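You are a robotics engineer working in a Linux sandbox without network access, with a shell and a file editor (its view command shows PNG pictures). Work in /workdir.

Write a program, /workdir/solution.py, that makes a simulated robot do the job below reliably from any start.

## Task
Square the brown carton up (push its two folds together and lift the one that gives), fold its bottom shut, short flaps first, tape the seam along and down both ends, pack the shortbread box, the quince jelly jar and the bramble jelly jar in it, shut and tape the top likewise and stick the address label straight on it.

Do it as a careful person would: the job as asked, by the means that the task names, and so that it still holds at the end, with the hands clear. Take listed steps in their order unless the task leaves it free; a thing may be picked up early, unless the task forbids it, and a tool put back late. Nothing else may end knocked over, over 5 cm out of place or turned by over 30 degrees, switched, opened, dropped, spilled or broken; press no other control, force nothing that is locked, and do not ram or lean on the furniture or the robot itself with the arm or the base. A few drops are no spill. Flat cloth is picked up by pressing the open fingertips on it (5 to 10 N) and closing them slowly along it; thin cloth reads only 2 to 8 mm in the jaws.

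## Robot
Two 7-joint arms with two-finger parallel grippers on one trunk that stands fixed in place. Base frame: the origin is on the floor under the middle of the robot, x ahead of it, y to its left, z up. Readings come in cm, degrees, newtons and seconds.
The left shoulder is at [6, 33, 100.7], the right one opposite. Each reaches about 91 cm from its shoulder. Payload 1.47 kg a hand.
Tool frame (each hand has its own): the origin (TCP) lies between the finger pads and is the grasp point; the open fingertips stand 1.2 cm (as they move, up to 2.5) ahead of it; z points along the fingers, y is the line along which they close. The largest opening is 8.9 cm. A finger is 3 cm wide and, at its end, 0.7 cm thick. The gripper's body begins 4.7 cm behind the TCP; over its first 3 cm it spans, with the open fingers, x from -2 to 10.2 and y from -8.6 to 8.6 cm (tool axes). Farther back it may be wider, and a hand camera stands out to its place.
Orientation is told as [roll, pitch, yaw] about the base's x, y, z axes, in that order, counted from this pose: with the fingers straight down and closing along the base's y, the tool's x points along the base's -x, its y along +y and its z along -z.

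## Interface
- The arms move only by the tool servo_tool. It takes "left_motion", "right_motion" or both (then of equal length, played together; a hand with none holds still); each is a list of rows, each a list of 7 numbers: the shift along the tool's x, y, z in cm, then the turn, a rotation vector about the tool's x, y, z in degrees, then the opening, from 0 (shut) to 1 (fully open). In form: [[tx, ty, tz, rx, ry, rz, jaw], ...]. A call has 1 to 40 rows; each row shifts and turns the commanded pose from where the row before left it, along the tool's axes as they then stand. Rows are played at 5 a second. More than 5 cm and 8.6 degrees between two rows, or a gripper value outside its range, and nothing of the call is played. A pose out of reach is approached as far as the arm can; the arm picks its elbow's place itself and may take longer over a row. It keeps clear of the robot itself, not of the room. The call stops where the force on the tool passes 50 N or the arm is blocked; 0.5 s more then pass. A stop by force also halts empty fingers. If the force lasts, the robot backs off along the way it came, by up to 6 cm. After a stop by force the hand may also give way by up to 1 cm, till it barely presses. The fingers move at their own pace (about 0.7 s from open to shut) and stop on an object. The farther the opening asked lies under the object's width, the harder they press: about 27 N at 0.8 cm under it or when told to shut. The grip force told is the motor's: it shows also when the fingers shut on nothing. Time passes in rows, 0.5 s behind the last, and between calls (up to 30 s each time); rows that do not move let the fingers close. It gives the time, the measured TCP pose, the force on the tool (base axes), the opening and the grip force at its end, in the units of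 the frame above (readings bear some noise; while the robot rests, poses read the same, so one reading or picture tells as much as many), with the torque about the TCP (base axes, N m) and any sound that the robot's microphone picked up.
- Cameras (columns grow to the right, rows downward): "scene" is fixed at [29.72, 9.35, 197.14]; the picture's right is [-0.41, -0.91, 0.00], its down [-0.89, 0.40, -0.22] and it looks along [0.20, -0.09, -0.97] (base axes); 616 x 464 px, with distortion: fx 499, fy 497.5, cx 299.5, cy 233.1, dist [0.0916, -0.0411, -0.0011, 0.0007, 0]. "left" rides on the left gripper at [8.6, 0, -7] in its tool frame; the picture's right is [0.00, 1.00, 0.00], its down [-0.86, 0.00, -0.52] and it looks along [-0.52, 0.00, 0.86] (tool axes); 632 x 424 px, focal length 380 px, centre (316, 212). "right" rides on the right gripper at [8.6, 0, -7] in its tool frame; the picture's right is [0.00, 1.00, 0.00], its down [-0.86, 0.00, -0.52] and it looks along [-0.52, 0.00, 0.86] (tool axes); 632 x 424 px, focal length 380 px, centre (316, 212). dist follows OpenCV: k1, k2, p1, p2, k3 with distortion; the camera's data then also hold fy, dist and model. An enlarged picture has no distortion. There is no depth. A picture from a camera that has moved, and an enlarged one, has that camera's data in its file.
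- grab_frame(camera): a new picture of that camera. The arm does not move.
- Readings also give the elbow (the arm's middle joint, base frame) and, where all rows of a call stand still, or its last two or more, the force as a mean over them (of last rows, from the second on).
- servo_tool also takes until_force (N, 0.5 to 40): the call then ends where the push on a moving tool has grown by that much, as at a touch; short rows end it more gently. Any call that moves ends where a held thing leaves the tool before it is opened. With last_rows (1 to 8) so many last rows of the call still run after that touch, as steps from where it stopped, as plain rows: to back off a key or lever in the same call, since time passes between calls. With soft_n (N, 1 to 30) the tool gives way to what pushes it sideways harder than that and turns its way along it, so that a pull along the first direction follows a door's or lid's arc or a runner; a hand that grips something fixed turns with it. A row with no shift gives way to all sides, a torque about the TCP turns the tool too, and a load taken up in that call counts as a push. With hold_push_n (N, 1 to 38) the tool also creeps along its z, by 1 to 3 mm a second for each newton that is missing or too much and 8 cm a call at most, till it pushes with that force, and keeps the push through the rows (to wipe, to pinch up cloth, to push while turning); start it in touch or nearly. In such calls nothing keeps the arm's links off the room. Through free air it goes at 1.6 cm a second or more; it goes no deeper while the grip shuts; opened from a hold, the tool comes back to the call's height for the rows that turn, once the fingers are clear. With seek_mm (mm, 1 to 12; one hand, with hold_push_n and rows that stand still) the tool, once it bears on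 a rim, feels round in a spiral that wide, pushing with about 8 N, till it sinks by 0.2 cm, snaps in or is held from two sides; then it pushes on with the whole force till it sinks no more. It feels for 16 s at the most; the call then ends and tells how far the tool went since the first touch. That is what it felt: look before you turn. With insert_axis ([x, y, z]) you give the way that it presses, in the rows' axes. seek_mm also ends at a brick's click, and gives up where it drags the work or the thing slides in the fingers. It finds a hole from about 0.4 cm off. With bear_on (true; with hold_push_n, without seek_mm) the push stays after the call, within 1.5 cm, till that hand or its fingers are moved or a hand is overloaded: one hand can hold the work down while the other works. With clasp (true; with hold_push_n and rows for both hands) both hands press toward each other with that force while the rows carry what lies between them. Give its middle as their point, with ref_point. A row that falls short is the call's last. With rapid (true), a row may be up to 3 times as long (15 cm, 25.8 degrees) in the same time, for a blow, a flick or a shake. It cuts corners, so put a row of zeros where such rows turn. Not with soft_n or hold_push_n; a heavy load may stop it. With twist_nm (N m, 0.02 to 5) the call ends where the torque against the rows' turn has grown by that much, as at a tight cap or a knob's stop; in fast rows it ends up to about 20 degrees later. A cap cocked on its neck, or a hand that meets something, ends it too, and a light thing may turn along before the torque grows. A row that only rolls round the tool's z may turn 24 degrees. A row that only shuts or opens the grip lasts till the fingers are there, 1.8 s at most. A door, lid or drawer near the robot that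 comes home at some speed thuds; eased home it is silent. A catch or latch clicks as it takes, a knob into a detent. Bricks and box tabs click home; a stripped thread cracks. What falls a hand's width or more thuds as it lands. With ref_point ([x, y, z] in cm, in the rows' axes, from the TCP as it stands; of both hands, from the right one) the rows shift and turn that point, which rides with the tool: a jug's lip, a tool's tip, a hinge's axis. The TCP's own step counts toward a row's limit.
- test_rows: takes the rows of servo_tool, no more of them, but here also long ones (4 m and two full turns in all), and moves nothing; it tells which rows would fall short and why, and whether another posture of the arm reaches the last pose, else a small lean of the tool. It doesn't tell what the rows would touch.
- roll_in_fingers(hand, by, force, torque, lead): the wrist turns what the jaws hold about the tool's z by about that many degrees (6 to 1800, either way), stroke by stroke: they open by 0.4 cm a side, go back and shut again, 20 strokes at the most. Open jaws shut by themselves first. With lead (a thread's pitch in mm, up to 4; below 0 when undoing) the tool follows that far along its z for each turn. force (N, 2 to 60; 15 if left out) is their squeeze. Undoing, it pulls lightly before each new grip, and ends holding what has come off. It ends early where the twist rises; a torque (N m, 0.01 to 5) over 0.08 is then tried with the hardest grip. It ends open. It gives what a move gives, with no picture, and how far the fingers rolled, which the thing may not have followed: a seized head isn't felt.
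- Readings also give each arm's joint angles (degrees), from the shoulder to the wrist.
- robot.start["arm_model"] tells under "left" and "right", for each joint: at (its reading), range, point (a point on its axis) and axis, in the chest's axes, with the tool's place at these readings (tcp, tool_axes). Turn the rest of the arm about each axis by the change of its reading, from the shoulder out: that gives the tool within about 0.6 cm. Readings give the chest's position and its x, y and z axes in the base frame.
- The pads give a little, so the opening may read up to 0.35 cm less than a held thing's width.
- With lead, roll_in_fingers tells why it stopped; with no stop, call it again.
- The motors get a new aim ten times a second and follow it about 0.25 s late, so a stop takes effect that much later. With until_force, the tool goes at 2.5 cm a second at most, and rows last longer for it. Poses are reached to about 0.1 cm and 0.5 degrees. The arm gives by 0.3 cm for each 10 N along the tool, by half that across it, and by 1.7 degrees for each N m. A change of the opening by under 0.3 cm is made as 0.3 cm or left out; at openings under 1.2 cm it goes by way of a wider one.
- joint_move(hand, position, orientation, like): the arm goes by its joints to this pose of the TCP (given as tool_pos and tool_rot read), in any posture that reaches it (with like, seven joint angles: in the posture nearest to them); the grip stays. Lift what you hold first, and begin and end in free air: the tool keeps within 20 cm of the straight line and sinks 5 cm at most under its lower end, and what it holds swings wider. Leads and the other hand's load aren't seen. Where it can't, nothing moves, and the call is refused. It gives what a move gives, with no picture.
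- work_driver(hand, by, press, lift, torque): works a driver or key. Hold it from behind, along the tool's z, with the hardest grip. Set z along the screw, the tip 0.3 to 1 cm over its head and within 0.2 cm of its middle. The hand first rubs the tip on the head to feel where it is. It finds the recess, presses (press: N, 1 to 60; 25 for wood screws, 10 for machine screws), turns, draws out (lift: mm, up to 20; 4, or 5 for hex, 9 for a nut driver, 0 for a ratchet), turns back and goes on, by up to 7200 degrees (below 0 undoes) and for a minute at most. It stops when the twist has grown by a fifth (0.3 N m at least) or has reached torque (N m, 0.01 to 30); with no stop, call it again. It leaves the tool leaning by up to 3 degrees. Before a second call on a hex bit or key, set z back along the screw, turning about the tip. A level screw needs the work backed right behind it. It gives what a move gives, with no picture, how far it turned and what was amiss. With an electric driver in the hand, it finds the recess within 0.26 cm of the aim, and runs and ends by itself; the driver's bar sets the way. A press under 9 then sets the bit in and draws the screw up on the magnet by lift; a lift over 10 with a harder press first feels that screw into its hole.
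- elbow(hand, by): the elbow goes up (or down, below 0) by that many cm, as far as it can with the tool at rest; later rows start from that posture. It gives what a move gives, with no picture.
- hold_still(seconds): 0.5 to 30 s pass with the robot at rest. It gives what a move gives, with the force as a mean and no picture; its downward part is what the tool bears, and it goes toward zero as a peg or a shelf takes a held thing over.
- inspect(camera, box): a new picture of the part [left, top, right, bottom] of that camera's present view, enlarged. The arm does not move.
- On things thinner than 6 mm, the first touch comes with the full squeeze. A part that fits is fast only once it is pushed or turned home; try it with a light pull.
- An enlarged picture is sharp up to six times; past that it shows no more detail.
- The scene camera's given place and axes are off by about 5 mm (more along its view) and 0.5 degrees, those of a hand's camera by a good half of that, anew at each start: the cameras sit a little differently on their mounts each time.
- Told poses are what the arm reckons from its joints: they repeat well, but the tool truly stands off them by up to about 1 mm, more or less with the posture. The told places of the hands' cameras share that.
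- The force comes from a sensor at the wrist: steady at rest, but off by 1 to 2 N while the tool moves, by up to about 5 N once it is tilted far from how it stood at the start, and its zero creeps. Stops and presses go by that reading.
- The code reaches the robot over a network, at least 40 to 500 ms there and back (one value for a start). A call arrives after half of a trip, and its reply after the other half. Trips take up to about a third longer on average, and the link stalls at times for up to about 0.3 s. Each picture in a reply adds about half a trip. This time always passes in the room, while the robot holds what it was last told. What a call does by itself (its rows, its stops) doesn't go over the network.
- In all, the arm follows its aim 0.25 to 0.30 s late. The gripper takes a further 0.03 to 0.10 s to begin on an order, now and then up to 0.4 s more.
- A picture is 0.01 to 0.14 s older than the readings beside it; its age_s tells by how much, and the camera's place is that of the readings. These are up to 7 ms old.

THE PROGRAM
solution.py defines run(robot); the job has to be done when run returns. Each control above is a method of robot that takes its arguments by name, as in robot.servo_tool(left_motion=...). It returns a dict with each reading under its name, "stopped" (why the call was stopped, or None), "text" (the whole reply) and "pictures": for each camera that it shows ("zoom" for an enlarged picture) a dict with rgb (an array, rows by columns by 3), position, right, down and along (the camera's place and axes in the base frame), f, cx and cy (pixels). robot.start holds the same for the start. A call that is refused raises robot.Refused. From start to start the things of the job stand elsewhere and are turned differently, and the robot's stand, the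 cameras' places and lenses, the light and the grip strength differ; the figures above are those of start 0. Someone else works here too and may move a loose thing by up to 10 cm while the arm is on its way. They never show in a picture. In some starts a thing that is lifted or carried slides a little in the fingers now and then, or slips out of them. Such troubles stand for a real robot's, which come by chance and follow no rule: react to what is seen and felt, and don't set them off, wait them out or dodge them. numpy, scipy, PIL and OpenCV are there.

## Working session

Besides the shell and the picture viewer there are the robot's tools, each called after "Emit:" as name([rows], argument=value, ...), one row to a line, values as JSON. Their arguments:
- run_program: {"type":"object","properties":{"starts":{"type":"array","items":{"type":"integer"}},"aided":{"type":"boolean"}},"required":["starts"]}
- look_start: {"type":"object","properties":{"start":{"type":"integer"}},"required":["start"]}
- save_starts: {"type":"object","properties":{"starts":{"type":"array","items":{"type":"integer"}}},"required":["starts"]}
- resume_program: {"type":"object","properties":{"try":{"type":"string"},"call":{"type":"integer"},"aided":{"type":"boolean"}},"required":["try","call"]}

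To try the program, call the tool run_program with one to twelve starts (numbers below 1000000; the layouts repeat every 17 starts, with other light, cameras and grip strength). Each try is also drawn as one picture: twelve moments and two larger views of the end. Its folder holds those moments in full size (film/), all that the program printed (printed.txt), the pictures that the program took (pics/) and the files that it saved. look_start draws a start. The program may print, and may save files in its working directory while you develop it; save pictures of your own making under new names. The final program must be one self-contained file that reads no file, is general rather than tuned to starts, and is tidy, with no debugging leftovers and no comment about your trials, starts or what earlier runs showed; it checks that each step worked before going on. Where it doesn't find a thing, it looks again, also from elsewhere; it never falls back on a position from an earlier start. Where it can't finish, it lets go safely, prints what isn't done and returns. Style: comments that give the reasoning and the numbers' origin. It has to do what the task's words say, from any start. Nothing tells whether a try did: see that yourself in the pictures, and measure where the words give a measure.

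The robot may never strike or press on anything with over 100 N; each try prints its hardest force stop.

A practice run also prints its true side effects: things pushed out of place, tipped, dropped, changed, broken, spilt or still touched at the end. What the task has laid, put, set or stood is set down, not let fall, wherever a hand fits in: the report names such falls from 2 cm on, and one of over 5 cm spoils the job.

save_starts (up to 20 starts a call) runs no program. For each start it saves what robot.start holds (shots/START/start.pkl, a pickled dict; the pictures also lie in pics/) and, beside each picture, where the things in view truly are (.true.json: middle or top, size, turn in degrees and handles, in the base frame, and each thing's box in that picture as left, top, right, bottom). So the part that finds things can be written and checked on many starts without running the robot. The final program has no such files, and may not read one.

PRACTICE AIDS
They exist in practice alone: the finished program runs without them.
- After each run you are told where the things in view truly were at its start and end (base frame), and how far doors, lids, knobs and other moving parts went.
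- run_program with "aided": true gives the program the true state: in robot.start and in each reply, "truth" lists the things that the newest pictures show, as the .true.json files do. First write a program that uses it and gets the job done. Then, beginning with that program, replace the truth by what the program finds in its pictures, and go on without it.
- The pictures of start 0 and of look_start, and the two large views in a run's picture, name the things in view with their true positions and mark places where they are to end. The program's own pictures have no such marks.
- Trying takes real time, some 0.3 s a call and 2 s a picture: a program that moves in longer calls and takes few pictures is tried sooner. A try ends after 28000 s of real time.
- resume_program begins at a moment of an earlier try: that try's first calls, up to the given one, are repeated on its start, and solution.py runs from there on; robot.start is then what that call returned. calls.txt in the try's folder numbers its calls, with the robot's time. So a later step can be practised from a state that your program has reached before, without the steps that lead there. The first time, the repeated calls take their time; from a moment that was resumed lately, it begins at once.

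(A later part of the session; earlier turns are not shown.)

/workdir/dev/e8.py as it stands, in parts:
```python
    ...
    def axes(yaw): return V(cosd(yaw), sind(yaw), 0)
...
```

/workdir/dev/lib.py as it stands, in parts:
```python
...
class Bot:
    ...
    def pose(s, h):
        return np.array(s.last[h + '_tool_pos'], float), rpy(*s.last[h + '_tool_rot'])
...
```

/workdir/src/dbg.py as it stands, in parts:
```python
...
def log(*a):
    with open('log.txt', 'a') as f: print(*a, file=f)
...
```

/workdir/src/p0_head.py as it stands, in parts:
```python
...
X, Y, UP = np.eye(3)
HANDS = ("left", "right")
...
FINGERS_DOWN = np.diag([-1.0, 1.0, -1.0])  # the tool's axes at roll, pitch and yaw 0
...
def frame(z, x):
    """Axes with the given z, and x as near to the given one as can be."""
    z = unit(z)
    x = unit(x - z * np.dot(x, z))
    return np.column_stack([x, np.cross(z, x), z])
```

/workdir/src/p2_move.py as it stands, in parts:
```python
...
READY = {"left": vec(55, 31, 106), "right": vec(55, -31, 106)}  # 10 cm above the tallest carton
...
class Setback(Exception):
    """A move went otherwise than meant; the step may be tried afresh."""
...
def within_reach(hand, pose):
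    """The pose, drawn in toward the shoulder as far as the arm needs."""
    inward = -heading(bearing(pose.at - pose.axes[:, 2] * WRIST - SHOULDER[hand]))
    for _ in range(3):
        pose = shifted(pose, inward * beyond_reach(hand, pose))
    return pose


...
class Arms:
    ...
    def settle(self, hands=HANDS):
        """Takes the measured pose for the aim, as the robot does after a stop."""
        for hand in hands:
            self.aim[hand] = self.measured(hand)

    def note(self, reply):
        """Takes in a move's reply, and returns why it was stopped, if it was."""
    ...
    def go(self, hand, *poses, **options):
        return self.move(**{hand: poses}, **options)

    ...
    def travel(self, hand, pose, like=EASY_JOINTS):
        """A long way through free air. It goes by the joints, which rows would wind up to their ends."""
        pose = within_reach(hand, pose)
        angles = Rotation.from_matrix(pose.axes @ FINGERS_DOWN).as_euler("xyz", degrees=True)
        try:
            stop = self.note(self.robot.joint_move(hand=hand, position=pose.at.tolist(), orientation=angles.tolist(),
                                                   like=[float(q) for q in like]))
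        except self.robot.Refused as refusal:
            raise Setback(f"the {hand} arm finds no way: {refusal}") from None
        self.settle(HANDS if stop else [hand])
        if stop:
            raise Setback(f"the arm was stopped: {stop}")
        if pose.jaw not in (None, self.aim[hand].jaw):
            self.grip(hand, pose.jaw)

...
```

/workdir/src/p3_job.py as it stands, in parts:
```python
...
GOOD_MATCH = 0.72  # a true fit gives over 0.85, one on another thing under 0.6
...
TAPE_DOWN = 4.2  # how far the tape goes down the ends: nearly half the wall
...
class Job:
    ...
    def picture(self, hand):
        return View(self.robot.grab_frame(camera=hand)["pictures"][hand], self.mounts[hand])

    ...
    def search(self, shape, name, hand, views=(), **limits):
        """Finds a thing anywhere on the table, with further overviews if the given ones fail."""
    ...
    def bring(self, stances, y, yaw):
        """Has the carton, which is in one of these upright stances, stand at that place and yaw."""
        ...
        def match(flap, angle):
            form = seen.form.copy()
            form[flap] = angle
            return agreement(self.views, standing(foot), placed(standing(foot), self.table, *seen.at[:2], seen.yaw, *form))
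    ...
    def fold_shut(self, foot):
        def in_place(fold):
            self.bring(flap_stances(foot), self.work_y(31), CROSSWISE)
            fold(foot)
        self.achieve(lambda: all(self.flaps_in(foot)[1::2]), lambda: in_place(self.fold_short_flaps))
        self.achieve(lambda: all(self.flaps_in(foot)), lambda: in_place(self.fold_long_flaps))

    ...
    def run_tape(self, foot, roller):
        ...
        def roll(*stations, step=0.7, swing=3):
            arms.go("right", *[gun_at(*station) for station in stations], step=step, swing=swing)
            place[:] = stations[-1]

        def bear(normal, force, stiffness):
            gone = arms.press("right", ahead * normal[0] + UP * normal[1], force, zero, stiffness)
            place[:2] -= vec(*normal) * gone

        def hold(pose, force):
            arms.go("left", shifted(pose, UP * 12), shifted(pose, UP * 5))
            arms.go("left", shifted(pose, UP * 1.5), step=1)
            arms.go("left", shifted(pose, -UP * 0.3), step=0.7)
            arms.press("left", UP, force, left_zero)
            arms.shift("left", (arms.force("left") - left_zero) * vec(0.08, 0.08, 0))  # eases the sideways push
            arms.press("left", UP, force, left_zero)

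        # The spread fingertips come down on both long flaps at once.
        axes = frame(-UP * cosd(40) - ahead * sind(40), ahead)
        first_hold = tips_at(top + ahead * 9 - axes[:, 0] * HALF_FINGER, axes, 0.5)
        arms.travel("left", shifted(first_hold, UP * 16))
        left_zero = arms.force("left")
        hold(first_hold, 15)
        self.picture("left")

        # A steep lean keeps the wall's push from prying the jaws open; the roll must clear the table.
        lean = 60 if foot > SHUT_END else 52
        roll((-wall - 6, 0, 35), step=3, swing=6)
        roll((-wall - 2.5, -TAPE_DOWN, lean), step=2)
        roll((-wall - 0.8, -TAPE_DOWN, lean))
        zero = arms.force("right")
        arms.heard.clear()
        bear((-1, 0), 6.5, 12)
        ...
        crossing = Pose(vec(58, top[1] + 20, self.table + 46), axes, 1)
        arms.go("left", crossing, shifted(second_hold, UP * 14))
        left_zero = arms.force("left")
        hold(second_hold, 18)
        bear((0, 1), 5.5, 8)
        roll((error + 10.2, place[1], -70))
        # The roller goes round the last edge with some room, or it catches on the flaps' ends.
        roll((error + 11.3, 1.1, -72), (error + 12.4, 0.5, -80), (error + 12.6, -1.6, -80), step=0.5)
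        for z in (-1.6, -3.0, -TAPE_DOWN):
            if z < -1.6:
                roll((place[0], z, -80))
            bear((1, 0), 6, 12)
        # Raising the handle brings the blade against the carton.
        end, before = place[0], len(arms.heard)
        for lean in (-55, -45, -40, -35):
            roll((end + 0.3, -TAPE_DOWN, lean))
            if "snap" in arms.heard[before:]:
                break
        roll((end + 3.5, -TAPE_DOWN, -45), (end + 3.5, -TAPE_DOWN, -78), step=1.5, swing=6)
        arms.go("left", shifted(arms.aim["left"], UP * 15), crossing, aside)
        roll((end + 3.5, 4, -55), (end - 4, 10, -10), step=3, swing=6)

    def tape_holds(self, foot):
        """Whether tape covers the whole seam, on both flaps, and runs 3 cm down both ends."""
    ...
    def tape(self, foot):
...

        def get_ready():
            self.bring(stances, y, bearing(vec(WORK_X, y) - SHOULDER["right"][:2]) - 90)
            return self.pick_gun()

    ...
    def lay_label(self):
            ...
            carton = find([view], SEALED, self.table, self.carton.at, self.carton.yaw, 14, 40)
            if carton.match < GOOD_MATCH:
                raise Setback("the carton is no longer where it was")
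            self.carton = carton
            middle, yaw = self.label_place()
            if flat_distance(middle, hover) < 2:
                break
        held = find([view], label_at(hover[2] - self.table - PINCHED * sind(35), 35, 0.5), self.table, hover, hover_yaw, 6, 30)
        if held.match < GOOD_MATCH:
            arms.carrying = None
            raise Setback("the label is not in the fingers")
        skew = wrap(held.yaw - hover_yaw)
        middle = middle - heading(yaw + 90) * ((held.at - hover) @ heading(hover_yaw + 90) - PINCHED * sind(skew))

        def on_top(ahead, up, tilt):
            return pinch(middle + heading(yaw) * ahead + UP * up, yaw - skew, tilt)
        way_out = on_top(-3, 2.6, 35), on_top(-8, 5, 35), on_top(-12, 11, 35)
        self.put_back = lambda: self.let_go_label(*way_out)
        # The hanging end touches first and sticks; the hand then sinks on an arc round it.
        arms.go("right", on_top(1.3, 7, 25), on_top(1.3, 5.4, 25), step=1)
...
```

View /workdir/start0/pics/000_scene.png

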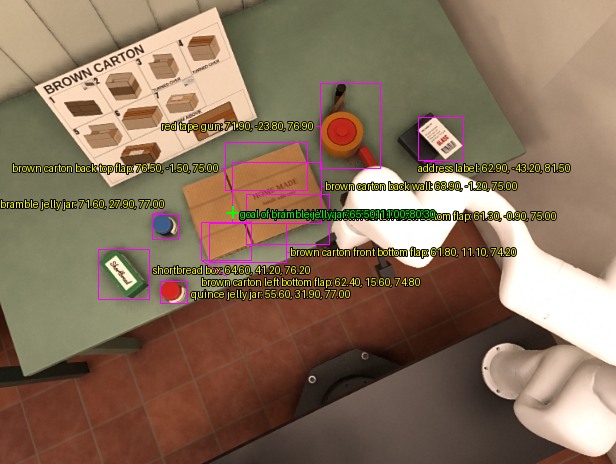

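```bash
cd /workdir; python - <<'E'
import re
p='src/p3_job.py'; s=open(p).read()
def rep(a,b):
    global s
    assert s.count(a)==1,(a,s.count(a)); s=s.replace(a,b)
rep('''        hold(first_hold, 15)
        self.picture("left")
''','''        hold(first_hold, 15)
''')
rep('''        for z in (-1.6, -3.0, -TAPE_DOWN):
            if z < -1.6:
                roll((place[0], z, -80))
            bear((1, 0), 6, 12)
        # Raising the handle brings the blade against the carton.
        end, before = place[0], len(arms.heard)
        for lean in (-55, -45, -40, -35):
            roll((end + 0.3, -TAPE_DOWN, lean))
            if "snap" in arms.heard[before:]:
                break
        roll((end + 3.5, -TAPE_DOWN, -45), (end + 3.5, -TAPE_DOWN, -78), step=1.5, swing=6)
''','''        bear((1, 0), 6, 12)
        for z in (-2.6, 0.6 - TAPE_DOWN):  # the level gun sags by the rest
            roll((place[0], z, -80))
            bear((1, 0), 6, 12)
        # Raising the handle brings the blade against the carton.
        end, before = place[0], len(arms.heard)
        for lean in (-55, -45, -40, -35):
            roll((end + 0.3, z, lean))
            if "snap" in arms.heard[before:]:
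                break
        roll((end + 3.5, z, -45), (end + 3.5, z, -78), step=1.5, swing=6)
''')
rep('''        if held.match < GOOD_MATCH:
            arms.carrying = None
            raise Setback("the label is not in the fingers")
''','''        if held.match < 0.2:  # the upper finger hides a fifth of it, which halves the match
            raise Setback("the label is not in the fingers")
''')
open(p,'w').write(s)
p='src/p2_move.py'; s=open(p).read()
rep('''        angles = Rotation.from_matrix(pose.axes @ FINGERS_DOWN).as_euler("xyz", degrees=True)
        try:
            stop = self.note(self.robot.joint_move(hand=hand, position=pose.at.tolist(), orientation=angles.tolist(),
                                                   like=[float(q) for q in like]))
        except self.robot.Refused as refusal:
            raise Setback(f"the {hand} arm finds no way: {refusal}") from None
        self.settle(HANDS if stop else [hand])
''','''        goal = dict(hand=hand, position=pose.at.tolist(), like=[float(q) for q in like],
                    orientation=Rotation.from_matrix(pose.axes @ FINGERS_DOWN).as_euler("xyz", degrees=True).tolist())
        # From a stretched or twisted posture there may be no way. Rows then bring the hand high
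        # in front of its shoulder, where it has room to swing, and next point its fingers down.
        here = self.aim[hand]
        roomy = here._replace(at=READY[hand] + UP * 6)
        for detour in (roomy, roomy._replace(axes=frame(-UP, here.axes[:, 0] + here.axes[:, 2] * here.axes[2, 0])), None):
            try:
                stop = self.note(self.robot.joint_move(**goal))
                break
            except self.robot.Refused as refusal:
                if detour is None:
                    raise Setback(f"the {hand} arm finds no way: {refusal}") from None
                self.go(hand, within_reach(hand, detour))
        self.settle(HANDS if stop else [hand])
''')
open(p,'w').write(s)
E
src/mk from=078:6; sed -n 1,3p runs/078_start3/calls.txt | cut -c1-200; wc -l runs/078_start3/calls.txt; grep -n "=====" runs/078_start3/log.txt
```

```text
078_start3 call 494
1 3.2 s joint_move
2 6.8 s joint_move
3 8.6 s joint_move
664 runs/078_start3/calls.txt
1:===== 3 taping the bottom call 152
150:===== 4 packing call 315
301:===== 5 folding the top call 446
377:===== 6 taping the top call 494
517:===== 7 sticking the label on call 643
559:===== end 672
```

```bash
cd /workdir; python - <<'E'
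p='src/p2_move.py'; s=open(p).read()
a='''        for detour in (roomy, roomy._replace(axes=frame(-UP, here.axes[:, 0] + here.axes[:, 2] * here.axes[2, 0])), None):
'''
b='''        lowered = roomy._replace(axes=cv2.Rodrigues(np.cross(UP, here.axes[:, 2]))[0] @ here.axes)
        for detour in (roomy, lowered, None):
'''
assert a in s; s=s.replace(a,b).replace("and next point its fingers down.","and next lower its fingers."); open(p,'w').write(s)
E
src/mk from=078:6
```

```text
078_start3 call 494
```

Emit:
resume_program(try="078_start3", call=494, aided=true)

```text
start 3: the program ran to its end; ended at 1539 s after 284 calls; force stops 0; side effects: none; picture: runs/079_start3/film.png
truly, at the start (base frame, cm): brown carton middle [65.5, 6.9, 74.2], turned -107.0 degrees; shortbread box middle [72.4, 39.2, 76.2], turned 94.0 degrees; brown carton inside top [61.7, 8.0, 80.3], turned -107.0 degrees; quince jelly jar middle [64.6, 28.5, 77.0], turned -107.0 degrees; bramble jelly jar middle [76.4, 27.5, 77.0], turned -69.0 degrees; address label middle [65.5, -38.3, 81.5], turned -100.0 degrees; brown carton right bottom flap middle [53.7, -6.7, 74.4], turned to -0.0 degrees (shut 90.0, open 0.0); brown carton back bottom flap middle [54.6, -2.3, 75.0], turned to 0.0 degrees (shut 90.0, open 0.0); brown carton right wall middle [60.6, -8.9, 74.4], turned to 2.0 degrees (shut 90.0, open 0.0); brown carton back wall middle [61.9, -4.6, 75.0], turned to 178.0 degrees (shut 90.0, open 0.0); brown carton back top flap middle [69.2, -6.8, 75.0], turned to 0.0 degrees (shut 90.0, open 0.0); brown carton front bottom flap middle [58.2, 9.1, 74.2], turned to 0.0 degrees (shut 90.0, open 0.0); red tape gun middle [71.9, -23.8, 76.9], turned 5.0 degrees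; label stand middle [68.1, -38.8, 77.7], turned -100.0 degrees; brown carton left bottom flap middle [59.9, 13.3, 74.8], turned to 0.0 degrees (shut 90.0, open 0.0)
truly, at the end (base frame, cm): brown carton middle [67.8, 4.5, 78.7], turned -90.0 degrees; shortbread box middle [61.8, 1.3, 76.8], turned 180.0 degrees; quince jelly jar middle [64.8, 7.3, 77.5], turned -113.0 degrees; bramble jelly jar middle [59.0, 7.3, 77.5], turned 116.0 degrees; address label middle [65.5, -38.3, 81.5], turned -100.0 degrees; brown carton left top flap middle [61.7, 12.2, 83.1], turned to 86.4 degrees (shut 90.0, open 0.0); brown carton left wall middle [61.7, 15.2, 78.7], turned to 89.7 degrees (shut 90.0, open 0.0); brown carton back top flap middle [55.8, 4.6, 86.4], turned to 6.2 degrees (shut 90.0, open 0.0); label stand middle [68.1, -38.8, 77.7], turned -100.0 degrees; brown carton front top flap middle [65.5, 4.5, 85.2], turned to 50.8 degrees (shut 90.0, open 0.0); red tape gun middle [71.9, -23.8, 76.9], turned 5.0 degrees; brown carton right top flap middle [61.6, -3.1, 83.1], turned to 86.1 degrees (shut 90.0, open 0.0); brown carton right wall middle [61.6, -6.1, 78.7], turned to 89.7 degrees (shut 90.0, open 0.0); brown carton back wall middle [55.5, 4.6, 78.7], turned to 90.3 degrees (shut 90.0, open 0.0); brown carton right bottom flap middle [61.6, -3.1, 74.5], turned to 89.6 degrees (shut 90.0, open 0.0); brown carton front bottom flap middle [64.8, 4.6, 74.2], turned to 90.0 degrees (shut 90.0, open 0.0)
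truly, parts that move: brown carton right bottom flap turns from 90 (shut) to 0 (open) degrees: -0 at the start, -0 to 90 on the way, 89.6 at the end; brown carton back bottom flap turns from 90 (shut) to 0 (open) degrees: 0 at the start, 0 to 90.4 on the way, 89.9 at the end; brown carton right wall turns from 90 (shut) to 0 (open) degrees: 2 at the start, 2 to 89.9 on the way, 89.7 at the end; brown carton back wall turns from 90 (shut) to 0 (open) degrees: 178 at the start, 90.1 to 178 on the way, 90.3 at the end; brown carton back top flap turns from 90 (shut) to 0 (open) degrees: 0 at the start, 0 to 14 on the way, 6.2 at the end; brown carton front bottom flap turns from 90 (shut) to 0 (open) degrees: 0 at the start, 0 to 90.4 on the way, 90 at the end; brown carton left bottom flap turns from 90 (shut) to 0 (open) degrees: 0 at the start, 0 to 90 on the way, 89.6 at the end; brown carton left wall turns from 90 (shut) to 0 (open) degrees: 89 at the start, 89 to 89.9 on the way, 89.7 at the end
Stopped, since the tape did not take. Not done: taping the top, sticking the label on.
```

```bash
cd /workdir; src/lg 079 | head -40 | cut -c1-200
```

```text
===== 6 taping the top call 494
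   FIT red lv5.0 [] -> [63.11, -26.71] 4.7 [] m1.00
   FIT card lv4.9 [90, 50, 86] -> [65.27, 3.83] -90.3 [90.0, 21.0, 88.0, 48.0, 88.0, 90.0, 90.0, 90.0, 90.0] m0.81
   FIT card lv4.9 [90, 90, 90] -> [65.37, 3.82] -90.2 [90.0, 92.0, 90.0, 92.0, 90.0, 90.0, 90.0, 90.0, 90.0] m0.86
   TRUE [71.7, 3.8, 78.7] -90.0 90 bbf=90 btf=6 bw=90 ftf=48 lbf=90 ltf=86 lw=90 rbf=90 rtf=86 rw=90
   FIT card lv4.9 [90, 50, 86] -> [61.53, 4.37] -89.9 [90.0, 50.0, 87.0, 48.0, 87.0, 90.0, 90.0, 90.0, 90.0] m0.78
   FIT card lv4.9 [90, 90, 90] -> [61.63, 4.36] -89.9 [90.0, 92.0, 90.0, 93.0, 91.0, 90.0, 90.0, 90.0, 90.0] m0.84
   TRUE [67.8, 4.4, 78.7] -90.0 90 bbf=90 btf=6 bw=90 fbf=90 ftf=48 lbf=90 ltf=86 lw=90 rbf=90 rtf=86 rw=90
   FIT card lv4.9 [90, 50, 86] -> [61.53, 4.37] -89.9 [90.0, 50.0, 87.0, 48.0, 87.0, 90.0, 90.0, 90.0, 90.0] m0.78
   FIT card lv4.9 [90, 90, 90] -> [61.63, 4.36] -89.9 [90.0, 92.0, 90.0, 93.0, 91.0, 90.0, 90.0, 90.0, 90.0] m0.84
   TRUE [67.8, 4.4, 78.7] -90.0 90 bbf=90 btf=6 bw=90 fbf=90 ftf=48 lbf=90 ltf=86 lw=90 rbf=90 rtf=86 rw=90
   FIT card lv4.9 [90, 50, 86] -> [61.72, 0.82] -58.4 [90.0, 48.0, 87.0, 50.0, 87.0, 90.0, 90.0, 90.0, 90.0] m0.74
   FIT card lv4.9 [90, 90, 90] -> [61.7, 0.82] -58.5 [90.0, 93.0, 91.0, 93.0, 90.0, 90.0, 90.0, 90.0, 90.0] m0.85
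   TRUE [67.0, 4.1, 78.7] -59.0 90 bbf=90 btf=6 bw=90 fbf=90 ftf=48 lbf=90 ltf=86 lw=90 rbf=90 rtf=86 rw=90
   FIT red lv5.0 [] -> [63.25, -26.77] 4.5 [] m0.99
!!  Setback the tape did not take ['achieve:793', 'action:1490', 'run_tape:1414']
   FIT red lv5.0 [] -> [63.04, -26.5] 4.4 [] m1.00
   FIT card lv4.9 [90, 50, 86] -> [61.25, 1.39] -58.1 [91.0, 47.0, 87.0, 51.0, 87.0, 90.0, 90.0, 90.0, 90.0] m0.75
   FIT card lv4.9 [90, 90, 90] -> [61.24, 1.4] -58.1 [90.0, 93.0, 91.0, 93.0, 90.0, 90.0, 90.0, 90.0, 90.0] m0.85
   TRUE [66.6, 4.8, 78.7] -58.0 90 bbf=90 btf=6 bw=90 fbf=90 ftf=51 lbf=90 ltf=86 lw=90 rbf=90 rtf=86 rw=90
   FIT card lv4.9 [90, 50, 86] -> [61.53, 4.43] -89.7 [90.0, 13.0, 88.0, 54.0, 88.0, 90.0, 90.0, 90.0, 90.0] m0.87
   FIT card lv4.9 [90, 90, 90] -> [61.64, 4.44] -89.8 [90.0, 93.0, 90.0, 92.0, 91.0, 90.0, 90.0, 90.0, 90.0] m0.85
   TRUE [67.9, 4.5, 78.7] -90.0 90 bbf=90 btf=6 bw=90 fbf=90 ftf=51 lbf=90 ltf=86 lw=90 rbf=90 rtf=86 rw=90
   FIT card lv4.9 [90, 50, 86] -> [61.53, 4.43] -89.7 [90.0, 13.0, 88.0, 54.0, 88.0, 90.0, 90.0, 90.0, 90.0] m0.87
   FIT card lv4.9 [90, 90, 90] -> [61.64, 4.44] -89.8 [90.0, 93.0, 90.0, 92.0, 91.0, 90.0, 90.0, 90.0, 90.0] m0.85
   TRUE [67.9, 4.5, 78.7] -90.0 90 bbf=90 btf=6 bw=90 fbf=90 ftf=51 lbf=90 ltf=86 lw=90 rbf=90 rtf=86 rw=90
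   FIT card lv4.9 [90, 50, 86] -> [61.71, 0.78] -58.5 [90.0, 48.0, 87.0, 54.0, 86.0, 90.0, 90.0, 90.0, 90.0] m0.75
   FIT card lv4.9 [90, 90, 90] -> [61.69, 0.8] -58.5 [90.0, 93.0, 91.0, 93.0, 90.0, 90.0, 90.0, 90.0, 90.0] m0.85
   TRUE [67.0, 4.1, 78.7] -59.0 90 bbf=90 btf=6 bw=90 fbf=90 ftf=51 lbf=90 ltf=86 lw=90 rbf=90 rtf=86 rw=90
   FIT red lv5.0 [] -> [63.13, -26.58] 4.4 [] m0.99
!!  Setback the tape did not take ['achieve:793', 'action:1490', 'run_tape:1414']
   FIT red lv5.0 [] -> [63.07, -26.38] 4.4 [] m1.00
   FIT card lv4.9 [90, 50, 86] -> [61.26, 1.33] -58.2 [91.0, 50.0, 87.0, 53.0, 86.0, 90.0, 90.0, 90.0, 90.0] m0.75
   FIT card lv4.9 [90, 90, 90] -> [61.24, 1.34] -58.3 [90.0, 93.0, 91.0, 93.0, 90.0, 90.0, 90.0, 90.0, 90.0] m0.85
   TRUE [66.6, 4.7, 78.7] -58.0 90 bbf=90 btf=6 bw=90 fbf=90 ftf=51 lbf=90 ltf=86 lw=90 rbf=90 rtf=86 rw=90
   FIT card lv4.9 [90, 50, 86] -> [61.57, 4.6] -89.9 [90.0, 12.0, 88.0, 54.0, 88.0, 90.0, 90.0, 90.0, 90.0] m0.86
   FIT card lv4.9 [90, 90, 90] -> [61.68, 4.62] -90.0 [90.0, 92.0, 91.0, 92.0, 91.0, 90.0, 90.0, 90.0, 90.0] m0.83
   TRUE [67.9, 4.6, 78.7] -90.0 90 bbf=90 btf=6 bw=90 fbf=90 ftf=51 lbf=90 ltf=86 lw=90 rbf=90 rtf=86 rw=90
   FIT card lv4.9 [90, 50, 86] -> [61.57, 4.6] -89.9 [90.0, 12.0, 88.0, 54.0, 88.0, 90.0, 90.0, 90.0, 90.0] m0.86
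   FIT card lv4.9 [90, 90, 90] -> [61.68, 4.62] -90.0 [90.0, 92.0, 91.0, 92.0, 91.0, 90.0, 90.0, 90.0, 90.0] m0.83
```

View /workdir/runs/079_start3/film.png

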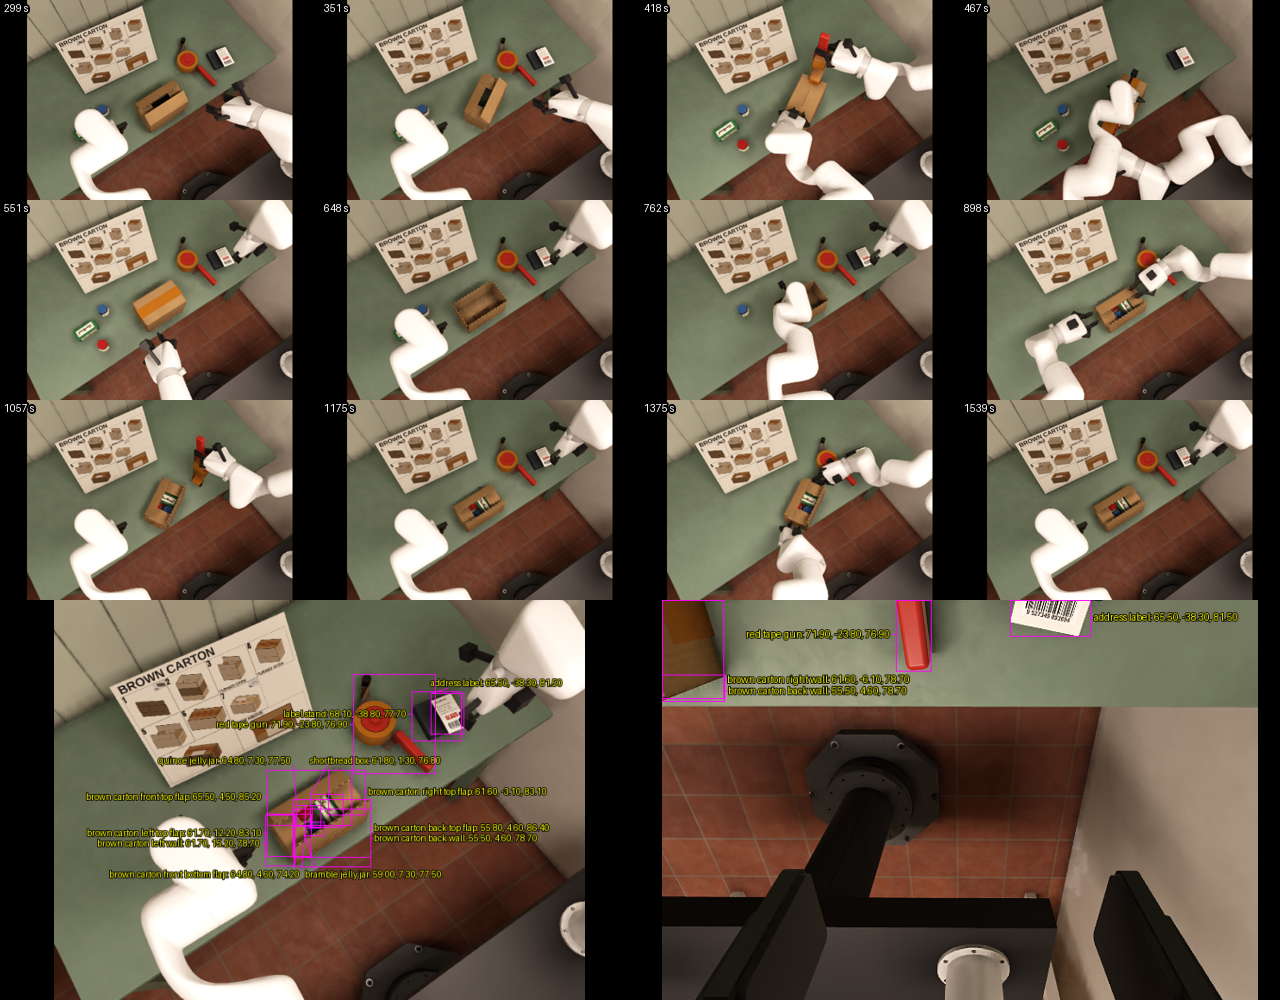

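```bash
cd /workdir; python - <<'E'
p='src/p3_job.py'; s=open(p).read()
a='''        def get_ready():
            self.bring(stances'''
b='''        def get_ready():
            self.fold_shut(foot)  # in case a flap has come up since
            self.bring(stances'''
assert a in s; s=s.replace(a,b); open(p,'w').write(s)
E
cat > src/sm <<'E'
#!/usr/bin/env python3
"""sm RUN : one block per start"""
import sys, glob, re, os
for d in sorted(glob.glob('/workdir/runs/%s_start*' % sys.argv[1]), key=lambda d: int(d.split('start')[1])):
    n = int(d.split('start')[1]); out = []; stage = 0; call = 0; cnt = {}
    if not os.path.exists(d + '/log.txt'): continue
    for l in open(d + '/log.txt'):
        g = re.match(r'(\d+) ', l)
        if g: call = int(g[1])
        g = re.match(r'===== (\d)', l)
        if g: stage = int(g[1])
        if l.startswith('!!'): out.append(f's{stage}@{call} ' + re.sub(r"\[.*, '(.*?)'\]", r'[\1]', l[4:].strip().split(' ', 1)[1])[:130])
        for k in ('REFUSED', 'leant on', 'out of reach', 'thud', 'blocked', 'would meet', 'limit'):
            if k in l and not l.startswith('!!'): out.append(f's{stage}@{call} {k}')
        g = re.search(r'heard: (.*)', l)
        if g and 'snap' in g[1]: out.append(f's{stage} ' + g[1].replace(', ', '+'))
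        g = re.match(r'\d+ \[\d+\] (square|place_flat|fold_short_flaps|fold_long_flaps|tumble|park|take_label):', l)
        if g and g[1] != last: cnt[g[1]] = cnt.get(g[1], 0) + 1
        g = re.match(r'\d+ (?:\[\d+\]|PIC \S+) (\w+)', l)
        if g and g[1] not in ('squeeze', 'set_down'): last = g[1]
    norm = dict(square=1, fold_short_flaps=2, fold_long_flaps=2, tumble=3, take_label=1)
    print(f'{n} (L{n % 17}) {call} calls', {k: v for k, v in cnt.items() if norm.get(k) != v}, '|', '; '.join(out[:14]))
E
chmod +x src/sm; src/sm 078; src/mk
```

```text
3 (L3) 672 calls {'tumble': 2, 'fold_short_flaps': 1, 'fold_long_flaps': 1} | s3 snap; s4@356 the fingers missed the shortbread box [pick:945]; s6 snap+rip+snap+rip+snap+rip+snap+rip; s6 snap; s7@662 the label is not in the fingers [lay_label:1551]; s7@665 REFUSED; s7@666 REFUSED; s7@666 the right arm finds no way: it found no way there; nothing moved [travel:583]; s7@667 REFUSED; s7@668 REFUSED; s7@668 the right arm finds no way: it found no way there; nothing moved [travel:583]; s7@669 REFUSED; s7@670 REFUSED; s7@670 the right arm finds no way: it found no way there; nothing moved [travel:583]
```

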